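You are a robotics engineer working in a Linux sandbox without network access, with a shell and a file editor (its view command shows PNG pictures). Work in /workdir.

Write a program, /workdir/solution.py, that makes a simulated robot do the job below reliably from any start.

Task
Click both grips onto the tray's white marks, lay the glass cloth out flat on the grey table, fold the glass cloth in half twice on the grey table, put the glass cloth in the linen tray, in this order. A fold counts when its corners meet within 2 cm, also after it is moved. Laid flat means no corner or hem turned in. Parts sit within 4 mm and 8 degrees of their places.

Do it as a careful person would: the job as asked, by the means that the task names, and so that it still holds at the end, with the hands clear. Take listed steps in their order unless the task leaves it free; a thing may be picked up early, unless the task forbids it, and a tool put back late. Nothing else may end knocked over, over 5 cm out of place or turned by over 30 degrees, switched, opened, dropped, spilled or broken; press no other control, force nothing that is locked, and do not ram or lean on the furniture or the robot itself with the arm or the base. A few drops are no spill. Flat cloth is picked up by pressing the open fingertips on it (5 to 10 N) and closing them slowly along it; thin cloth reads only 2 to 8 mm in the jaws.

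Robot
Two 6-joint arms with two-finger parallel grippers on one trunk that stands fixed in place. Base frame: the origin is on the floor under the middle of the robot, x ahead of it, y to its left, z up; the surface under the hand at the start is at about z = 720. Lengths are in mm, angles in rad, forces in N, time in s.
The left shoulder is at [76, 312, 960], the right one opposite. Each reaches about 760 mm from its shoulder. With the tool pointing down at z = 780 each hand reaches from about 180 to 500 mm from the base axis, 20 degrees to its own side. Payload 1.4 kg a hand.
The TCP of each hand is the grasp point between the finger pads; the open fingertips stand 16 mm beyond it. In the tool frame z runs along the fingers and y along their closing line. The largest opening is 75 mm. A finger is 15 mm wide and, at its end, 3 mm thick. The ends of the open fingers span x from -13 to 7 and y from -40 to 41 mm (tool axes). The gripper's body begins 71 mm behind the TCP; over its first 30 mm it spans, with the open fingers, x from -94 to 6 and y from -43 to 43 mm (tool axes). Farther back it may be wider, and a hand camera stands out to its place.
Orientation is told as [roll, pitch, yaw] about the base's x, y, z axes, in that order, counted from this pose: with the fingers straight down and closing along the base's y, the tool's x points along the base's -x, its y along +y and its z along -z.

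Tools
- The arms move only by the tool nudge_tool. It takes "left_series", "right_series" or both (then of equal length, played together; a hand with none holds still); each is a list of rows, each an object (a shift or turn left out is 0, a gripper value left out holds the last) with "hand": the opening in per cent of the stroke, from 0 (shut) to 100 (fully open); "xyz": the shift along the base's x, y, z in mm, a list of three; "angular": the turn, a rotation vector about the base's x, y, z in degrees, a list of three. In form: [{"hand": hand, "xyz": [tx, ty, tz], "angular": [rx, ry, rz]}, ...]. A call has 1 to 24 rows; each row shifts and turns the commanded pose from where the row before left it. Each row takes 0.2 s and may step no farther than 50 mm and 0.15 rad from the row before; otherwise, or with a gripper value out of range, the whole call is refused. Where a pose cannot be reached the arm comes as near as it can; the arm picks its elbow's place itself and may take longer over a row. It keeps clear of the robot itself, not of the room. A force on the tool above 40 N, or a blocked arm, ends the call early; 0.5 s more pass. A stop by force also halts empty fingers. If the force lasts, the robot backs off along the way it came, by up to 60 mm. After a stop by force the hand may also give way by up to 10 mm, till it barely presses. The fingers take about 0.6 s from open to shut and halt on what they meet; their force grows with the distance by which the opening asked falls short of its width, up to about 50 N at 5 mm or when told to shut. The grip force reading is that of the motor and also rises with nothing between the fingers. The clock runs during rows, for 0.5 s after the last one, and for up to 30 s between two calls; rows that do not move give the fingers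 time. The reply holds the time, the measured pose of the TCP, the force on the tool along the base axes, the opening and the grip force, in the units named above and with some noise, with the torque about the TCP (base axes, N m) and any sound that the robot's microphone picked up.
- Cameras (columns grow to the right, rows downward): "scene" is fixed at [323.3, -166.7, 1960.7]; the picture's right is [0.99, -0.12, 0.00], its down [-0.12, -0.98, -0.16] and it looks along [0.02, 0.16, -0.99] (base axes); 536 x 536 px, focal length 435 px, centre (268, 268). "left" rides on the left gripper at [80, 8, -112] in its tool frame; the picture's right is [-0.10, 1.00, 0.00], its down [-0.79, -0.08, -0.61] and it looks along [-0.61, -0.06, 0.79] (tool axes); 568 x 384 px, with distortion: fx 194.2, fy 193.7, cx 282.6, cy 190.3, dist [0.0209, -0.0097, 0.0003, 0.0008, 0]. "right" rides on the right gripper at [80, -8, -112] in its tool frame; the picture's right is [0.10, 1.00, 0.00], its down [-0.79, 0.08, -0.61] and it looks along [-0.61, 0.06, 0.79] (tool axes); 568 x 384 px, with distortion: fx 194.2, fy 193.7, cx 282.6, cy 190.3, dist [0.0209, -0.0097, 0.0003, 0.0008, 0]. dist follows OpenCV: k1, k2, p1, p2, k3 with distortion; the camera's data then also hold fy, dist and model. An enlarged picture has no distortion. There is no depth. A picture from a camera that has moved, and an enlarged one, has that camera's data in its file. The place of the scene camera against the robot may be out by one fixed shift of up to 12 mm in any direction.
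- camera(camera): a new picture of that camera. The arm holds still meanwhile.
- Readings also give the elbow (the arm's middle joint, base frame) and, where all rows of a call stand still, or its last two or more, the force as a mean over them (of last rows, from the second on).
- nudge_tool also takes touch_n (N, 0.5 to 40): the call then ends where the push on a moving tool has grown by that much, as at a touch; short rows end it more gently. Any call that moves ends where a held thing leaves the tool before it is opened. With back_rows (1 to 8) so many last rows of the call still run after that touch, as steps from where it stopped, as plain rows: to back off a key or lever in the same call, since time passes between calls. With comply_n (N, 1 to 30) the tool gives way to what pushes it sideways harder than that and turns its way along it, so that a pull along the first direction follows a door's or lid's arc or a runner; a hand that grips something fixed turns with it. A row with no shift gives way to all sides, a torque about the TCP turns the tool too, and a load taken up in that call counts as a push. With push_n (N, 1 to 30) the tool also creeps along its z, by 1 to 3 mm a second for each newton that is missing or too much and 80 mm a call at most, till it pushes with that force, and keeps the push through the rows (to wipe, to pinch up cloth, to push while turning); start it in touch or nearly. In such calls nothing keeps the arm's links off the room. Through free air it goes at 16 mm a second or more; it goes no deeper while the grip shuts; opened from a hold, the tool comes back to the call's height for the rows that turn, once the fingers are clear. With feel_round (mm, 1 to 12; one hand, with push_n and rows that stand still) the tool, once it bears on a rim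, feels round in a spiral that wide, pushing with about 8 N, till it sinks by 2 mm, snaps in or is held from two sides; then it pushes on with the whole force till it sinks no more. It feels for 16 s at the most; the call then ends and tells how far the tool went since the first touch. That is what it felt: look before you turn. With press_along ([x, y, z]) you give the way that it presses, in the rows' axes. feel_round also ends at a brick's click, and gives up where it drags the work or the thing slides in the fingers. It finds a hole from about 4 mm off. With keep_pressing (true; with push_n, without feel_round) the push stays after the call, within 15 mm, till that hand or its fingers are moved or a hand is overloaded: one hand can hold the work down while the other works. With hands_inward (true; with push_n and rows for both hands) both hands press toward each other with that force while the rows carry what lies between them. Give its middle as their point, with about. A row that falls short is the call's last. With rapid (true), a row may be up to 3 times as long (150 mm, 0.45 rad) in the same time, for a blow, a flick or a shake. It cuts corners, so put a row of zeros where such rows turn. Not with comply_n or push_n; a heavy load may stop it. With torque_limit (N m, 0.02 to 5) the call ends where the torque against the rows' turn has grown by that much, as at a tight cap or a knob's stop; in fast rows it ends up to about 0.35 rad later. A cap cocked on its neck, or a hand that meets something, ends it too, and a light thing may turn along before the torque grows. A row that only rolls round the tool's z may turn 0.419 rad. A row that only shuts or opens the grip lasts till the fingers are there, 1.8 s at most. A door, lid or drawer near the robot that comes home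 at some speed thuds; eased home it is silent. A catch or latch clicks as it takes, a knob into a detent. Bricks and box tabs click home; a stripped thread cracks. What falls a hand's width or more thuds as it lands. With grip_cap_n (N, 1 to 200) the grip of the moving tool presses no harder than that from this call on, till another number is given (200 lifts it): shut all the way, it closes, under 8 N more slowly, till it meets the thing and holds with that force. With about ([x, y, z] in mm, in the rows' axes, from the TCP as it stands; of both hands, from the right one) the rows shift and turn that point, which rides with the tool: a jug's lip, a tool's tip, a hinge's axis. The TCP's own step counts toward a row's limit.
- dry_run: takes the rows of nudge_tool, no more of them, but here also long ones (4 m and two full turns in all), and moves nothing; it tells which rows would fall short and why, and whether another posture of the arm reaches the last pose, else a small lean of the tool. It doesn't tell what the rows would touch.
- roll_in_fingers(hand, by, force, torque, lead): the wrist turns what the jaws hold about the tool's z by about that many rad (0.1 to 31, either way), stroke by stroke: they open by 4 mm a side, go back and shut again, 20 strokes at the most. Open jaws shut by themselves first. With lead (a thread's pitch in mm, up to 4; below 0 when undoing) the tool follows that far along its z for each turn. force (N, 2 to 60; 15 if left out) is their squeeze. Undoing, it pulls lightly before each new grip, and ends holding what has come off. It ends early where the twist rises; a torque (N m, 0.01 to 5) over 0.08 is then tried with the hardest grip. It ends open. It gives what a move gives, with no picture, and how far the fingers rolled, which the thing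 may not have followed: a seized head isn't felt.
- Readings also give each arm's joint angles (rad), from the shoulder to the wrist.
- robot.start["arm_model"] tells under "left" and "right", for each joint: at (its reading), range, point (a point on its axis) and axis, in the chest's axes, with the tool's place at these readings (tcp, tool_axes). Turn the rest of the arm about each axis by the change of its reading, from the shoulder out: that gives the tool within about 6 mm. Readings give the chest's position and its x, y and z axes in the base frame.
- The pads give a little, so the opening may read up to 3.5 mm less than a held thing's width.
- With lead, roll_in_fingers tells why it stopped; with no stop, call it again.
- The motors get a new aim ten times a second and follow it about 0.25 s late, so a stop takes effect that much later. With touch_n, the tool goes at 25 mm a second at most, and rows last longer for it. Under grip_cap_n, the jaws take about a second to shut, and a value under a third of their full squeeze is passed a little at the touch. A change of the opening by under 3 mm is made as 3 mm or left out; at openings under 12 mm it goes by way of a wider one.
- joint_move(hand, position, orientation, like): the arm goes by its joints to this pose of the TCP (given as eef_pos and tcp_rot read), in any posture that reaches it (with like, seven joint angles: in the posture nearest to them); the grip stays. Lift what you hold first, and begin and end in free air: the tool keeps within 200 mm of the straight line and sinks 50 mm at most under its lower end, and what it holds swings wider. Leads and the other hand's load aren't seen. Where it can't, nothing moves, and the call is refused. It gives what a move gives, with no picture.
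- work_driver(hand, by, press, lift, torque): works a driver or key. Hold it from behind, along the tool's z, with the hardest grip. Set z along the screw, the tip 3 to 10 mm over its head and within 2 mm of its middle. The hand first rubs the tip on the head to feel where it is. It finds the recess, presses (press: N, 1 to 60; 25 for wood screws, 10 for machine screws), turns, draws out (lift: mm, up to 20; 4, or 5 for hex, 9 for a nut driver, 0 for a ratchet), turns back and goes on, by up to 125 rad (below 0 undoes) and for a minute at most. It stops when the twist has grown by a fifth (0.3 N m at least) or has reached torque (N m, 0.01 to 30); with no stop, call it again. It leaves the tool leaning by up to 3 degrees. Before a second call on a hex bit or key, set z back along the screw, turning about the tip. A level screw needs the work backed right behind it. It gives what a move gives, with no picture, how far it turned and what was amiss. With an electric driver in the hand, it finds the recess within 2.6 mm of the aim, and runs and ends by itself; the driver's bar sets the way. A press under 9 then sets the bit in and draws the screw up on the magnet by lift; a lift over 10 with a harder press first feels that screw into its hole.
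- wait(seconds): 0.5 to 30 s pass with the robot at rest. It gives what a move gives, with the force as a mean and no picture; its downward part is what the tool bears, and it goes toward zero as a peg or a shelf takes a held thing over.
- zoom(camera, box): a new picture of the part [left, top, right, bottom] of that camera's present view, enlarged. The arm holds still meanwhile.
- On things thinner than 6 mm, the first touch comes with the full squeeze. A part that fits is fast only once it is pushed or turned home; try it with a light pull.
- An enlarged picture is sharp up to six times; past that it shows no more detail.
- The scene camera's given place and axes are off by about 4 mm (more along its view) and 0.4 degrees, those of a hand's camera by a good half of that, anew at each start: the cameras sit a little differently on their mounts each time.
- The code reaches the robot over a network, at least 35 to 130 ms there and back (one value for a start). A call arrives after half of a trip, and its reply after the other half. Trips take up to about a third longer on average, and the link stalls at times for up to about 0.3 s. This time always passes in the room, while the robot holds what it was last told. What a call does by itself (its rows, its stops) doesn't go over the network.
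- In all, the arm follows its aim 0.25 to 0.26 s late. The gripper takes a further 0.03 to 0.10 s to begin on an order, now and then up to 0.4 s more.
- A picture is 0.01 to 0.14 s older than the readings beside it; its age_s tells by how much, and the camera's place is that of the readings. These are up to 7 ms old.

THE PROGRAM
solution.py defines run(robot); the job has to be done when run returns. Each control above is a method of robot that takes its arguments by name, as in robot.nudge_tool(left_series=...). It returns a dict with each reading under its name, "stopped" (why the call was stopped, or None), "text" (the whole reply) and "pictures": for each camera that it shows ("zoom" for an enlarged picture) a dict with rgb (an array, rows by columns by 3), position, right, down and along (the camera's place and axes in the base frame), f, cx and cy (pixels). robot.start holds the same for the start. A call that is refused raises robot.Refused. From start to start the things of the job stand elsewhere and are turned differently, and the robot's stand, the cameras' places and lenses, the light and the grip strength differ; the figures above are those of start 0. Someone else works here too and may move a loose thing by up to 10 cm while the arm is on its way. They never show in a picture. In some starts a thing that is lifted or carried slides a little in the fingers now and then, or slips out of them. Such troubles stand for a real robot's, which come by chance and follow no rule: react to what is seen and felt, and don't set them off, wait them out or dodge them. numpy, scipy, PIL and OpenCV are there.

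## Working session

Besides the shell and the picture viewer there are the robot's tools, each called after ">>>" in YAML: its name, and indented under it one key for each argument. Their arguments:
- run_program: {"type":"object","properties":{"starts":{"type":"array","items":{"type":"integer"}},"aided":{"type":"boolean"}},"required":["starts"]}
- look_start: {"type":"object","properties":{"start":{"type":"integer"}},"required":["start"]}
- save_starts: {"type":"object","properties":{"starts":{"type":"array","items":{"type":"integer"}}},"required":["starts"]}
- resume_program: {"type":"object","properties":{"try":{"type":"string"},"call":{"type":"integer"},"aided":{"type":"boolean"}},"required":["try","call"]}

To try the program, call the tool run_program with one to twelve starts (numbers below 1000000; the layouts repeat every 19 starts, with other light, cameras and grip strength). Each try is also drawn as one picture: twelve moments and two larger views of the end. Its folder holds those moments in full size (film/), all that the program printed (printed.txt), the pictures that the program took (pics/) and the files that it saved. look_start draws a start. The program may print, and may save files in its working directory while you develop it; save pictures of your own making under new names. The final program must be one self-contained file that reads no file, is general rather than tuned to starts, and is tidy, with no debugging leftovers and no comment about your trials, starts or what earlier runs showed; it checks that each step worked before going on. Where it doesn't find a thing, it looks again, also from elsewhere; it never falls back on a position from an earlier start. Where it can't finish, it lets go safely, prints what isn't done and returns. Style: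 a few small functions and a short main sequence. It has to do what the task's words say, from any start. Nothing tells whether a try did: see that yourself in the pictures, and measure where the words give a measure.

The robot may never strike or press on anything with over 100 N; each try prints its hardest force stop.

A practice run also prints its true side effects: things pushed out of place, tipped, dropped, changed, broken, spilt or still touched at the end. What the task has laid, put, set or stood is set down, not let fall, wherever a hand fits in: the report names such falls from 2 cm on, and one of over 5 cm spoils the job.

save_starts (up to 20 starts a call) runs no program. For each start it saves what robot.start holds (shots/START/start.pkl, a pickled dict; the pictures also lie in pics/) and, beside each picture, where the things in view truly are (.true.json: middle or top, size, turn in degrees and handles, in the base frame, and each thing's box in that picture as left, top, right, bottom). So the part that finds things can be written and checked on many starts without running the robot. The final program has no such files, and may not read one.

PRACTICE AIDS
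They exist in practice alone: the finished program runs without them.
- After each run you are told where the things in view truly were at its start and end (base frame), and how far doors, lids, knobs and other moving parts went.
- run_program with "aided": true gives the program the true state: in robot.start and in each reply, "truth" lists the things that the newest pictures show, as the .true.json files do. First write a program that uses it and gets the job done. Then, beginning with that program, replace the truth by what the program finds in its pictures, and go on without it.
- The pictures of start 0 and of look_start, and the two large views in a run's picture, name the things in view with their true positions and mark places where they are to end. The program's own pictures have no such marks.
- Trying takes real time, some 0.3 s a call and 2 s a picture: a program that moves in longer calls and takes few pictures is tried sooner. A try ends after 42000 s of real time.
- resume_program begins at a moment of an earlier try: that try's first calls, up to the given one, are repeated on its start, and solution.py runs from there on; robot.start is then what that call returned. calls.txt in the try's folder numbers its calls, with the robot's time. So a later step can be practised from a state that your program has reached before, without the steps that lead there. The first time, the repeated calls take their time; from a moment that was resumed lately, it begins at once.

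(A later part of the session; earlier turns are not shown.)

```bash
cd /workdir && cat src/6_main.py src/0_dev.py
```

```text
# ---------------------------------------------------------------- the job

def fold_and_stow(rig):
    """Look at the cloth and take the step that its shape calls for, till it lies folded in the tray."""
    sight_tray(rig, find_tray(rig))
    folds = 0
    for _ in range(12):
        try:
            tray, cloth = find_tray(rig), Cloth(rig)
            dump(rig)  # DEV
            centre, size, line = cloth.box()
            middle = min(-60, tray.right_edge() - 300)
            print("   box", centre, np.array(size), round(line, 1), "folds", folds)  # DEV
            if folds >= 2 and np.abs(np.array(size) - (250, 152)).max() < 30:
                if tray.level_under(centre) == FLOOR:
                    return
                if folds == 2:
                    folds = 3
                    print("STEP uncurl")  # DEV
                    uncurl(rig, cloth)
                    continue
                target = at((410, tray.right_edge() - 300), CLOTH_LEVEL)
                if norm(centre - target) > 25 or abs(wrap(line - 90, 180)) > 10:
                    print("STEP slide")  # DEV
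                    slide(rig, cloth, target)
                    continue
                print("STEP stow")  # DEV
                stow(rig, cloth, tray)
            elif folds and np.abs(np.array(size) - (494, 155)).max() < 30:
                folds = 2
                print("STEP fold2")  # DEV
                second_fold(rig, cloth)
            elif flat := cloth.flat_corners():
                folds = 1
                print("STEP fold1")  # DEV
                first_fold(rig, cloth, flat, middle)
            else:
                if folds: raise SystemError  # DEV
                folds = 0
                print("STEP spread")  # DEV
                spread_further(rig, cloth, middle)
        except Trouble as trouble:
            print(f"Looking again: {trouble}.")
            if "no two corners" in str(trouble): break  # DEV
            let_go(rig, HANDS)
        except SystemError: break  # DEV
    raise Trouble("the cloth is not folded in the tray")


def run(robot):
    rig = Rig(robot)
    try:
        park(rig)
        fit_grips(rig)
        fold_and_stow(rig)
    except Trouble as trouble:
        builtins.print("FAILED", trouble)  # DEV
        let_go(rig, HANDS)

# DEV-BEGIN
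import pickle, time, builtins
LOG = open("log.txt", "a", buffering=1) if __name__ != "__main__" else None
def print(*a, **k):
    builtins.print(*a, **k, file=LOG)
def notes(reply):
    extra = [l for l in reply["text"].split("\n") if not l.startswith(("t:", "left_", "right_", "chest", "left joints allow", "right joints allow", "stops so far", "hardest press"))]
    if extra: print("   note:", reply["t"], [e[:150] for e in extra])

COUNT = [0]
def save(name, image):
    COUNT[0] += 1
    cv2.imwrite(f"d{COUNT[0]:03d}_{name}.png", np.clip(image[:, :, ::-1], 0, 255).astype(np.uint8))

def show_fit(rig, hand, view, points, change, after, fitted, seen, before):
    e = rig.error(hand, rig.joints(hand)); sd = np.sqrt(np.diag(after))
    print(f"   locate#{COUNT[0] + 1}", hand, "chg", change[:3], np.degrees(change[3:]), "err", e[:3], np.degrees(e[3:]), "sd", sd[:3], np.degrees(sd[3:]), "fit", fitted, "/", seen, "chi", round(change @ np.linalg.solve(before, change), 1))
    im = view.image.copy()
    for q in view.pixels(points)[::3]:
        if 0 <= q[0] < im.shape[1] - 1 and 0 <= q[1] < im.shape[0] - 1: im[int(q[1] + 0.5), int(q[0] + 0.5)] = (255, 0, 0)
    save("loc_" + hand, im)

def show(rig, tag, hands=HANDS):
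    for h in hands:
        print(f"{tag} t={rig.now['t']} {h}", rig.pose(h).pos, "lag", rig.read(h).pos - rig.aim[h].pos, np.degrees(turn_between(rig.aim[h].rot, rig.read(h).rot)), "F", np.array(rig.now[h + "_contact_force"]), "w", rig.width(h))

def true_things(rig, name):
    return [x for x in (getattr(rig, "truth", None) or []) if x["name"] == name]

def true_corners(rig):
    for t in true_things(rig, "glass cloth"):
        c = np.array(t["own_corners"])
        print("   TRUE cloth", c.astype(int).tolist(), t["lies_open"], t["top_z"], "01,12,23,30,02,13:", np.array([norm(c[i] - c[j]) for i, j in ((0, 1), (1, 2), (2, 3), (3, 0), (0, 2), (1, 3))]), {k: v for k, v in t.items() if k not in ("name", "centre", "corners", "own_corners", "top_z", "lies_open")})
        return c

def dump(rig):
    print("STATE", rig.now["t"], repr(dict(state=np.r_[rig.calibration.state, rig.mount["left"], rig.mount["right"]].round(5).tolist())))

def true_grips(rig, tag=""):
    trays = [t for t in true_things(rig, "linen tray") if "centre" in t]
    for g in true_things(rig, "tray grip"):
        if trays and (not tag or g["centre"][2] > 740):
            t = trays[0]; d = np.array(g["centre"]) - t["centre"]
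            print("   TRUE grip", tag, "in tray", np.array([d @ heading(t["yaw"] + 90), d @ heading(t["yaw"] + 180)]), g["foot_top_z"], "yaw", wrap(g["yaw"] - t["yaw"], 180), "tilt", g["tilt"], "tray", t["centre"][:2], t["yaw"] + 90)
# DEV-END

# DEV-BEGIN
def restore(rig, state):
    rig.calibration.state = np.array(state[:15]); rig.calibration.spread *= 0.15
    if len(state) > 15: rig.mount = {"left": np.array(state[15:18]), "right": np.array(state[18:21])}
S17 = [-3e-05, -0.00263, 0.00853, -0.06736, -0.00308, 0.07092, -0.0169, 0.00509, -0.02083, -0.02843, 0.01307, 0.01047, -3.3957, -8.29311, -0.1647]
# DEV-END
# DEV-BEGIN
BOX = [150, 60, 420, 240]
def peek(rig, hands, tag=""):
    for h in hands:
        save("peek", rig.robot.zoom(camera=h, box=BOX)["pictures"]["zoom"]["rgb"])
    if not hands: save("peek", rig.look((450, -100), 420).image)
    for h in list(hands) + ["left"]:
        rig.glance(h); c = true_things(rig, "glass cloth")
        if c: break
    c = np.array(c[0]["own_corners"]) if c else np.zeros((4, 3))
    print("   peek", tag, [rig.pose(h).pos.round().astype(int).tolist() for h in hands], "c0", c[0].astype(int), "0-3", (c[0] - c[3]).astype(int), "1-2", (c[1] - c[2]).astype(int), "0-1", (c[0] - c[1]).astype(int), "3-2", (c[3] - c[2]).astype(int))
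# DEV-END
```

```bash
cd /workdir; cat dev/c2.py; cat dev/d3.py; cat src/4_see.py
```

```text
BOX[:] = [190, 90, 380, 230]
def swivel(rig, cloth, tray, gap=110):
    """Turn the packet under the fingertips, till its creased long side faces the tray."""
    centre, size, line = cloth.box()
    line = wrap(line - 90, 180)
    start = at(centre, TOUCH + 4)
    goal = at(tray.point(0, -125 - gap - 82, 0), TOUCH + 4)
    spin = 90 + tray.yaw - line
    print("   swivel", start, goal, spin)
    poses = [holding(rig, "right", start + s * (goal - start), facing(-20 + s * spin)) for s in np.linspace(0, 1, 7)]
    approach(rig, cloth, {"right": poses[0]}, 20)
    rig.settle({"right": raised(poses[0], 8)}, within=2, tries=2)
    rig.move({"right": raised(poses[0], 1)}, step=8)
    rig.press({"right": poses[0]}, 6)
    rig.move({"right": poses[1:]}, step=15, load=6 * UP)
    print("   lag", rig.pose("right").pos - poses[-1].pos, np.degrees(turn_between(poses[-1].rot, rig.pose("right").rot)))
    peek(rig, ["right"], "turned")
    rig.move({"right": [raised(rig.pose("right"), height) for height in (0, 45)]}, step=12)
    park(rig, ["right"])

def both(rig, **k):
    swivel(rig, Cloth(rig), find_tray(rig))
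    dump(rig)
    haul4(rig, **k)

def haul4(rig, tilt=45, opening=36, push=14, height=30, far=95, aside=0):
    tray, cloth = find_tray(rig), Cloth(rig)
    centre, size, line = cloth.box()
    print("   packet", centre, size, line, tray.local(centre))
    way = heading(line + 90)
    end = strip_end(rig, centre + size[1] / 2 * way, line + 90) + aside * heading(line)
    def wedge(place, degrees, tilt, opening):
        ahead = heading(degrees + 90)
        rot = tilted(facing(degrees, 0), ahead, tilt)
        return {"left": Pose(place - TIP * rot[:, 2] - (opening / 2 + 3) * rot[:, 1], rot)}
    def scoop(inside, opening, z=0):
        return wedge(at(end - inside * way, TABLE + z), line, tilt, opening)
    print("   reach", rig.reaches("left", scoop(0, opening)["left"]), scoop(0, opening)["left"].rot[:, 1])
    approach(rig, cloth, scoop(-12, opening), opening)
    rig.settle(scoop(-12, opening, 6))
    rig.press(scoop(-12, opening), 3)
    peek(rig, ["left"], "down")
    extra = 0
    for _ in range(4):
        rig.move(scoop(push + extra, opening), step=8, load=2 * UP + 2 * way)
        miss = (rig.pose("left").pos - scoop(push, opening)["left"].pos) @ way
        print("   short", round(miss, 1), rig.pose("left").pos - scoop(push, opening)["left"].pos)
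        if miss < 3: break
        extra += miss
    peek(rig, ["left"], "under")
    openings = np.linspace(opening, 6, 5)[1:]
    with suppress(Trouble):
        rig.move(through(*(scoop(push + extra, o) for o in openings)), load=2 * UP + 2 * way, openings=openings)
    rig.jaws(["left"], 0)
    peek(rig, ["left"], "shut")
    rig.move(scoop(-10, 5, 20), step=12)
    peek(rig, ["left"], f"pinched {[rig.width('left')]}")
    check_hold(rig, ["left"])
    a, c = tray.local(end)
    def over(along, across, z, share=1.0, t=tilt):
        return wedge(tray.point(along, across, z), line + share * (tray.yaw - line), t, 5)
    rig.move(through(over(a, c + 30, RIM + height, 0.1), over(aside, -125, RIM + height, 0.6)), step=12)
    peek(rig, [], "rim")
    rig.move(over(aside, 0, RIM + height, t=42), step=12)
    peek(rig, [], "mid")
    rig.move(over(aside, far, RIM + height - 10, t=25), step=12)
    peek(rig, [], "in")
    rig.move(over(aside, far + 5, FLOOR + 18, t=15), step=12)
    rig.jaws(["left"], 14, 18, 18)
    peek(rig, ["left"], "open")
    rig.move(through(over(aside, far + 15, FLOOR + 25, t=10), over(aside, far + 18, RIM + 70, t=5)), step=12)
    park(rig)
BOX[:] = [170, 80, 410, 240]
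def find_mouth(view, place, line):
    """Where the table shows under the bottom layer's edge: the middle of that gap, and its width."""
    points = grid(at(place, TABLE), (25, 40), line - 90, 0.5)
    light = ndimage.uniform_filter(view.sample(points, lightness), (1, 3))
    darkest = np.minimum.accumulate(light)
    cloth = (view.sample(points, greenness) > 0) | (light > 1.2 * darkest + 6)
    cloth[-1] = True
    depths, columns = ndimage.median_filter(cloth.argmax(0) / 2, 5), np.arange(points.shape[1])
    flat = depths <= np.median(depths)
    for _ in range(4):
        edge = np.polyval(np.polyfit(columns[flat], depths[flat], 1), columns)
        flat = np.abs(depths - edge) < 1.5 * np.median(np.abs(depths - edge)) + 0.3
    gap = biggest(depths - edge > 3.5)
    middle = int(columns[gap].mean()) if gap.any() else len(columns) // 2
    im = view.sample(points); im[(2 * depths).astype(int), columns] = (255, 0, 0); im[np.clip(2 * edge, 0, 100).astype(int), columns] = np.where(gap[:, None], (255, 255, 0), (0, 0, 255)); save("peek", cv2.resize(im[::-1], None, fx=2, fy=2, interpolation=cv2.INTER_NEAREST))  # DEV
    print("      mouth", round(edge[middle] - 25, 1), middle / 2 - 40, "wide", gap.sum() / 2, "high", round((depths - edge).max(), 1))  # DEV
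    return points[0, middle] + edge[middle] * heading(line - 90), gap.sum() / 2, (depths - edge).max()


def wedge(place, line, tilt, opening):
    rot = tilted(facing(line), heading(line + 90), tilt)
    return {"left": Pose(place - TIP * rot[:, 2] - (opening / 2 + 3) * rot[:, 1], rot)}

def slide(rig, cloth, goal):
    centre, size, line = cloth.box()
    line = wrap(line - 90, 180)
    start = holding(rig, "right", at(centre, TOUCH + 4), facing(line + 45, 10))
    approach(rig, cloth, {"right": start}, 20)
    rig.settle({"right": raised(start, 8)}, within=2, tries=2)
    rig.move({"right": raised(start, 1)}, step=8)
    rig.press({"right": start}, 6)
    rig.move({"right": holding(rig, "right", at(goal, TOUCH + 4), facing(45, 10))}, step=15, load=6 * UP)
    rig.move({"right": [raised(rig.pose("right"), height) for height in (0, 45)]}, step=12)
    park(rig, ["right"])



def raise_arch(rig, pin, end, line, force):
    across, roll = heading(line), 1.5
    for _ in range(5):
        with suppress(Trouble):
            rig.jaws(["right"], STROKE)
            rig.settle({"right": raised(pin, 10)}, within=2)
            rig.move({"right": raised(pin, 1)}, step=8)
            rig.press({"right": Pose(pin.pos, tilted(pin.rot, -across, roll))}, force)
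            print("   rests", rig.rests_at("right", pin, 1), rig.now["right_contact_force"])
            opening, change = STROKE, -6
            for _ in range(9):
                rig.press({"right": Pose(pin.pos, tilted(pin.rot, -across, roll))}, force)
                before, opening = rig.pose("right").pos, min(opening + change, STROKE)
                rig.jaws(["right"], opening)
                drift = (rig.pose("right").pos - before) @ across
                print("   w", rig.width("right"), "drift", round(drift, 1), "roll", round(roll, 1), rig.now["right_contact_force"], rig.now["right_ft_torque"][1], (rig.pose("right").pos - pin.pos).round())
                roll -= 0.5 * drift * np.sign(change)
                mouth, wide, high = find_mouth(rig.peer("left", end, 45), end, line)
                if wide > 19 and high > 10:
                    return mouth
                change = 4 if high > 13 else -6 if high < 5 else -4
                if opening + change < 48:
                    break
        rig.move({"right": [raised(rig.pose("right"), 0), raised(pin, 15)]}, step=12)
    raise Trouble("no arch")

def stow4(rig, back=30, opening=44, tilt=45, force=15, lean=38, depth=14):
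    tray = find_tray(rig)
    slide(rig, Cloth(rig), (420, tray.right_edge() - 150 - 25 - 125))
    cloth = Cloth(rig)
    centre, size, line = cloth.box()
    line = wrap(line - 90, 180)
    way, across = heading(line + 90), heading(line)
    end = strip_end(rig, centre + size[0] / 2 * way, line + 90)

    def scoop(place, inside, z, opening=opening):
        return wedge(at(place - inside * way, TABLE + z), line, tilt, opening)

    watch = end + 50 * across + 25 * way
    approach(rig, cloth, scoop(watch, 0, 0), opening)
    rig.settle(scoop(watch, 0, 8), within=2, tries=2)
    rig.press(scoop(watch, 0, 0), 4)
    print("   rests", rig.rests_at("left", scoop(watch, 0, 0)["left"], 1), rig.now["left_contact_force"])
    pin = Pose(at(end - back * way - 8 * across, TOUCH + 4), facing(line + 90, lean))
    approach(rig, cloth, {"right": pin}, STROKE)
    mouth = raise_arch(rig, pin, end, line, force)
    rig.move(scoop(watch, 0, 8), step=10)
    rig.settle(scoop(mouth, -8, 4))
    rig.press(scoop(mouth, -8, 0), 3)
    peek(rig, ["left"], f"before {(rig.pose('left').pos - scoop(mouth, -8, 0)['left'].pos).round(1)}")
    rig.move(scoop(mouth, depth + 4, 0), step=8, load=2 * UP + 2 * way)
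    peek(rig, ["left"], f"in {(rig.pose('left').pos - scoop(mouth, depth, 0)['left'].pos).round(1)}")
    openings = np.linspace(opening, 10, 4)[1:]
    with suppress(Trouble):
        rig.move(through(*(scoop(mouth, depth + 2, z, o) for o, z in zip(openings, (4, 7, 9)))), openings=openings)
    rig.jaws(["left"], 0)
    peek(rig, ["left"], f"shut {rig.width('left')}")
    with suppress(Trouble):
        rig.jaws(["right"], *np.linspace(rig.width("right"), STROKE, 3)[1:])
    rig.move({"right": [raised(rig.pose("right"), 0), Pose(rig.pose("right").pos - 30 * way + 40 * UP, pin.rot)]}, step=12)
    rig.travel({"right": Pose(np.array([340.0, -335.0, 1020.0]), facing(0, 28))})
    peek(rig, ["left"], f"alone {rig.width('left')}")
    check_hold(rig, ["left"], 2.4)
    carry(rig, tray, line)

def carry(rig, tray, line, tilt=-15):
    start, way = rig.pose("left").pos, heading(line + 90)

    def carried(place, degrees, tilt):
        ahead = heading(degrees + 90)
        return holding(rig, "left", place, tilted(facing(degrees, 0), ahead, tilt), ahead)

    def over(along, height, tilt):
        return carried(tray.point(along, -10, FLOOR + TIP + height), tray.yaw - 90, tilt)

    rig.move({"left": [carried(start - 10 * way + 35 * UP, line, 10), carried(start - 40 * way + 110 * UP, line, tilt)]}, step=20)
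    peek(rig, ["left"], "110")
    rig.move({"left": [carried(at(start - 50 * way, TOUCH + 200), line - 25, tilt), carried(at(start - 50 * way, TOUCH + 285), line - 60, tilt),
                       carried(at((start + tray.point(-80, 0, 0)) / 2, TOUCH + 300), tray.yaw - 90, tilt), over(-80, 295, tilt), over(-115, 265, tilt)]}, step=20)
    peek(rig, ["left"], "hang")
    rig.move({"left": [over(-112, 220, tilt), over(-70, 185, tilt), over(50, 85, tilt)]}, step=15)
    peek(rig, ["left"], "85")
    rig.move({"left": [over(95, 40, tilt)]}, step=12)
    peek(rig, ["left"], "40")
    rig.move({"left": [over(110, 22, -10)]}, step=12)
    rig.move({"left": [over(110 + o / 2, 22, -10) for o in (14, 26)]}, openings=(14, 26))
    peek(rig, ["left"], "open")
    rig.move({"left": [over(125, 45, -15), over(125, 90, -15)]}, step=15)
    park(rig)

def only_carry(rig):
    carry(rig, find_tray(rig), wrap(bearing(rig.pose("left").rot[:, 1]) - 90, 180))


# ---------------------------------------------------------------- seeing the cloth

CLOTH_LEVEL = TABLE + 2
LONG, SHORT = 492.0, 338.0
STRIPE, PERIOD = 14.0, 84.5  # white stripes run along the long side, the first one on its very edge

Corner = namedtuple("Corner", "score place inward hand hemmed")
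Corner.__doc__ = "A corner that lies open. Looking inward along its short edge, it is on the side of that hand."


def side_of(hand):
    return 1 if hand == "left" else -1


def box_means(image, step):
    """A function that gives, for each cell, the mean over a box at given distances (mm) from it."""
    pad = int(100 / step)
    sums = cv2.integral(np.pad(image.astype(np.float32), pad, mode="edge"))

    def mean(rows, cols):
        (top, bottom), (left, right) = (sorted(round(mm / step) + pad for mm in span) for span in (rows, cols))
        part = lambda row, col: sums[row:row + image.shape[0], col:col + image.shape[1]]
        return (part(bottom, right) - part(top, right) - part(bottom, left) + part(top, left)) / ((bottom - top) * (right - left))

    return mean


def find_corners(view, centre, half, bearings, step=2.0, by_stripe=0.5):
    """Corners of the cloth: a square green patch with bare table beyond it, told apart by the nearest stripe."""
    found = []
    for inward in bearings:
        points = grid(at(centre, CLOTH_LEVEL), half, inward, step)
        green, light = box_means(view.sample(points, greenness) > 0, step), box_means(view.sample(points, lightness) + 1, step)
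        for hand in HANDS:
            way = -side_of(hand) * np.array([1, 1])
            square = (green((0, 12), way * (0, 44)) + green((0, 16), way * (0, 10)) - 1 - green((-10, 0), way * (0, 44))
                      - 2 * green((-26, -10), way * (-10, 44)) - green((-10, 16), way * (-10, 0)))
            bare = np.maximum(light((-26, -18), way * (2, 42)), light((-12, -2), way * (-12, -4)))
            hem = light((-10, -4), way * (2, 42)) / bare - 1
            stripe = green((20, 58), way * (2, 30)) - green((72, 82), way * (2, 30))
            for hemmed, score in ((True, square - 5 * np.maximum(0.09 - hem, 0)), (False, square - by_stripe * (1 - stripe) - 5 * np.maximum(hem - 0.05, 0))):
                for cell in np.argwhere((score > 0.6) & (score == ndimage.maximum_filter(score, 9))):
                    place = points[tuple(cell)] - step / 2 * (heading(inward) + heading(inward + 90)) - hemmed * STRIPE * heading(inward)
                    found.append(Corner(score[tuple(cell)], place, wrap(inward), hand, hemmed))
    best = []
    for corner in sorted(found, key=lambda corner: -corner.score):
        if all(norm(corner.place - other.place) > 30 for other in best):
            best.append(corner)
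    return best


class Cloth:
    """The cloth as the scene camera shows it."""

    def __init__(self, rig, centre=(480, -20), half=(330, 540)):
        points = grid(at(centre, CLOTH_LEVEL), half, step=3)
        green = rig.look(centre, max(half)).sample(points, greenness) > 0
        green = biggest(ndimage.binary_dilation(ndimage.binary_opening(green), iterations=4)) & green
        if green.sum() < 500:
            raise Trouble("the cloth is not in sight")
        low, high = points[green].min(0), points[green].max(0)
        self.middle, self.half = (low + high) / 2, (high - low)[:2] / 2 + 45
        self.view = rig.look(self.middle, self.half.max())
        self.points = grid(self.middle, self.half)
        self.green = self.view.sample(self.points, greenness)
        self.mask = self.silhouette()
        save("cloth", (self.view.sample(self.points) * np.where(self.mask & ~ndimage.binary_erosion(self.mask), 0, 1)[..., None])[::-1, ::-1]); true_corners(rig)  # DEV

    def silhouette(self):
        """Green, and what is next to it and lighter than the table."""
        green = biggest(ndimage.binary_dilation(self.green > 0, iterations=10)) & (self.green > 0)
        gap, colours = ndimage.distance_transform_edt(~green), self.view.sample(self.points)
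        light = lightness(colours)
        table = (gap > 22) & (np.ptp(colours, axis=2) < 0.15 * light) & (light > 0.6 * np.median(light[gap > 22]))
        ground = ndimage.gaussian_filter(light * table, 20) / (ndimage.gaussian_filter(table * 1.0, 20) + 1e-6)
        mask = ndimage.binary_closing(green | (gap < 18) & (light > 1.07 * ground), iterations=3)
        return biggest(ndimage.binary_opening(ndimage.binary_fill_holes(mask), iterations=2))

    def outline(self, view):
        """The borders of the green, for a cloth that lies level."""
        places, normals = borders(self.green)
        points = self.points[0, 0] + np.c_[places[:, ::-1], np.zeros(len(places))]
        return points, np.c_[normals[:, 0], -normals[:, 1], np.zeros(len(places))]

    def corners(self):
        found = find_corners(self.view, self.middle, norm(self.half), range(0, 360, 6))
        print("   corners", [(round(float(k.score), 2), k.place[:2].astype(int).tolist(), int(k.inward), k.hand, k.hemmed) for k in found])  # DEV
        return found

    def flat_corners(self):
        """The near and the far corner on each hand's side, if the cloth lies flat and square to the robot."""
        corners = self.corners()
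        near, far = corner_pair(corners, 0), corner_pair(corners, 180)
        if near and far:
            ring = np.array([near["left"].place, near["right"].place, far["left"].place, far["right"].place])
            sides, diagonals = norm(ring - np.roll(ring, -1, 0), axis=1), norm(ring[:2] - ring[2:], axis=1)
            area = (self.green > 0).sum() / (LONG * (SHORT - 4 * STRIPE))
            print("   flat?", sides, diagonals, round(area, 3))  # DEV
            if np.abs(sides - [LONG, SHORT] * 2).max() < 22 and np.ptp(diagonals) < 35 and area > 0.93:
                return {"left": ring[[0, 3]], "right": ring[[1, 2]]}

    def middle_line(self, near, far):
        """The ends of the line that halves the stripes, judged where these lie smoothest."""
        points = grid((near + far) / 2, (SHORT / 2, LONG / 2 + 25), bearing(far - near))
        green = ndimage.binary_opening(self.view.sample(points, greenness) > 0, iterations=2)
        first, last = green.argmax(1), green.shape[1] - 1 - green[:, ::-1].argmax(1)
        rows = np.nonzero(green.sum(1) > 0.9 * LONG)[0]
        lengths = (last - first)[rows]
        fit = np.polyfit(rows, (first + last)[rows] / 2, 1, w=1 / (1 + ((np.percentile(lengths, 80) - lengths) / 4) ** 2))
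        print("   lengths", lengths[::25], "middles", ((first + last)[rows] / 2 - np.polyval(fit, rows))[::25], np.polyval(fit, [0, SHORT]) - (green.shape[1] - 1) / 2)  # DEV
        across = heading(bearing(far - near) + 90)
        return [end + (np.polyval(fit, row) - (green.shape[1] - 1) / 2) * across for end, row in ((near, 0), (far, SHORT))]

    def box(self):
        """The middle, the sides (long one first) and the bearing of the smallest rectangle round the green."""
        centre, size, angle = cv2.minAreaRect(self.points[ndimage.binary_opening(self.green > 0, iterations=2)][:, :2].astype(np.float32))
        return at(centre, CLOTH_LEVEL), sorted(size)[::-1], wrap(angle + 90 * (size[0] < size[1]), 180)


def corner_pair(corners, degrees):
    """The corners of a long edge for both hands, where the cloth lies beyond that edge toward a bearing."""
    turned = [corner for corner in corners if abs(wrap(corner.inward - degrees)) < 50]
    for first in turned:
        for second in turned:
            apart = (first.place - second.place) @ heading(degrees + 90) * side_of(first.hand)
            if first.score > 0.8 and first.hand != second.hand and first.hemmed == second.hemmed and apart > 150:
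                return {first.hand: first, second.hand: second}
```

```bash
cd /workdir && ls; ls runs 2>/dev/null | tail -5; cat x4.py s.sh sec.sh st.py; sed -n '/^def stow/,$p' src_old8/5_cloth.py
```

```text
__pycache__
b.sh
cl.sh
dev
gl.sh
kin_test.py
l.sh
lg.sh
m.png
m1.png
m2.sh
mk.sh
mm.sh
mont.py
nog.sh
pics
pk.py
r3.sh
runs
s.sh
sec.sh
sh.sh
shots
sl.sh
solution.py
src
src_old4
src_old5
src_old6
src_old7
src_old8
st.py
start0
v.sh
x2.sh
x3.sh
x4.py
148_start51
148_start52
148_start53
148_start54
148_start55
#!/usr/bin/env python3
# x4.py devfile TESTS RUN:n [RUN:n ...] : builds with these states (picked by time), prints the calls to resume at
import sys, re, subprocess
dev, tests, *specs = sys.argv[1:]
states = {}
for spec in specs:
    run, n = spec.split(":")
    lines = [l for l in open(f"runs/{run}/log.txt") if l.startswith("STATE")]
    line = lines[int(n) - 1 if int(n) > 0 else int(n)]
    t = float(line.split()[1]); state = eval(line[line.index("["):line.rindex("]") + 1])
    best = None
    for l in open(f"runs/{run}/calls.txt"):
        p = l.split()
        try:
            if float(p[1]) <= t + 0.001 and p[3] == "nudge_tool": best = p
        except (ValueError, IndexError): pass
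    states[t] = state
    print(run, "resume at", best[:4])
open("dev/_v.py", "w").write(open(f"dev/{dev}.py").read() + f"\nSTATES = {states}\nTESTS = {tests}\n" + '''
def run(robot):
    rig = Rig(robot)
    restore(rig, STATES[min(STATES, key=lambda t: abs(t - rig.now["t"]))])
    try:
        TESTS(rig)
    except (Trouble, IndexError, TypeError, StopIteration) as t:
        import traceback; print(traceback.format_exc()[-600:])
        builtins.print("FAILED", repr(t))
        let_go(rig, HANDS)
    print("   box", Cloth(rig).box()); dump(rig)
''')
print(subprocess.run(["./b.sh", "dev/_v.py"], capture_output=True, text=True).stdout.split("\n")[0])
#!/bin/bash
# s.sh [cols] [width]: short log and montage of the latest run
R=$(ls runs | sort | tail -1 | cut -c1-3); ./l.sh $R "felt\|  end \|note\|box\|shut"; python3 mont.py m.png ${1:-5} ${2:-320} $(ls runs/${R}_*/d*peek.png 2>/dev/null) $(ls runs/${R}_*/d*cloth.png | tail -1)
#!/bin/bash
# sec.sh RUN step starts... : log of that step
R=$1; S=$2; shift 2
for s in "$@"; do echo == $s; awk -v s="STEP $S" '/^STEP/{f=($0==s)} f' runs/${R}_start$s/log.txt | grep -v "locate\|STATE\|   tray\|corners\|felt\|  end \|box\|${X:-XXX}" | sed 's/np.float64//g; s/array//g; s/  */ /g; s/01,12,23,30,02,13://; s/TRUE cloth/T/; s/; the commanded.*//' | cut -c1-${W:-170}; done
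#!/usr/bin/env python3
# st.py NNN... : one line per step of each try
import sys, glob, re, numpy as np
for n in sys.argv[1:]:
    for d in sorted(glob.glob(f"runs/{n}_start*"), key=lambda d: int(d.split("start")[1])):
        out, step, extra, t = [], "grips", [], ""
        for l in open(d + "/log.txt"):
            if l.startswith("STEP"): step = l.split()[1]; extra = []
            elif "peek pinched" in l: extra.append("w" + re.search(r"\[(.*?)\]", l).group(1).replace(", ", "/"))
            elif "LOPSIDED" in l: extra.append("lop" + "/".join(re.findall(r"-?\d+\.\d", l.replace("float64", ""))))
            elif l.startswith("Looking again"): extra.append("!" + l[15:60].strip())
            elif l.startswith("STATE"): t = l.split()[1]
            elif "TRUE cloth" in l and step:
                c = np.array(eval(l[l.index("[["):l.index("]]") + 2])); op = float(l[l.index("]]") + 2:].split()[0]); top = float(l[l.index("]]") + 2:].split()[1])
                D = lambda i, j: np.linalg.norm(c[i] - c[j])
                if step == "spread": r = f"{op} h{top - 720:.0f}"
                elif step == "fold1": r = f"{(c[0] - c[1]).tolist()}{(c[3] - c[2]).tolist()} {D(0,1):.0f}/{D(3,2):.0f}".replace(" ", "", 4)
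                elif step == "grips": r = ""
                else: r = f"{(c[0] - c[3]).tolist()}{(c[1] - c[2]).tolist()} {D(0,3):.0f}/{D(1,2):.0f}|{D(0,1):.0f}/{D(3,2):.0f}|{D(0,2):.0f}/{D(1,3):.0f}".replace(" ", "", 4)
                out.append(" ".join([step, *extra, r]).strip()); step = None
        if step: out.append(" ".join([step, *extra, "?"]))
        print(d[5:], "t", t, " ; ".join(out))
def stow(rig, cloth, tray):
    """Sweep up all four layers at their loose end, let them hang, and draw them down into the tray."""
    centre, size, line = cloth.box()
    line = wrap(line - 90, 180)
    way = heading(line + 90)
    end = strip_end(rig, centre + size[0] / 2 * way, line + 90)
    upright = leaning(rig, "left", at(end - 28 * way - 25 * heading(line), TOUCH + 2), line, (10, 0, 20))
    goals = {"left": Pose(upright.pos, tilted(upright.rot, way, 3.5))}
    rig.travel({"right": Pose(np.array([340.0, -335.0, 1020.0]), facing(0, 28))})
    approach(rig, cloth, goals, STROKE)
    start = pinch(rig, goals, force=13)["left"].pos
    check_hold(rig, ["left"], layers=3)

    def carried(place, degrees, tilt):
        ahead = heading(degrees + 90)
        return holding(rig, "left", place, tilted(turn(np.radians(degrees - line) * UP) @ upright.rot, ahead, tilt), ahead)

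    def over(along, height, tilt):
        return carried(tray.point(along, -20, FLOOR + TIP + height), tray.yaw + 90, tilt)

    rig.move({"left": [carried(start - 35 * way + 100 * UP, line, 5), carried(start - 100 * way + 265 * UP, line, 25),
                       carried(at((start + tray.point(60, 0, 0)) / 2, TOUCH + 285), 45, 25), over(60, 275, 25), over(125, 255, 25)]}, step=20)
    peek(rig, ["left"], "hang")  # DEV
    rig.move({"left": [over(120, 200, 20), over(82, 170, 15), over(-55, 55, -5), over(-60, 36, -15)]}, step=15)
    peek(rig, ["left"], "low")  # DEV
    rig.move({"left": [over(-60 - opening / 2, 36, -15) for opening in (20, 40, 60)]}, openings=(20, 40, 60))
    rig.move({"left": [over(-90, 37, -15), over(-90, 90, -5)]}, step=15)
    park(rig)
```

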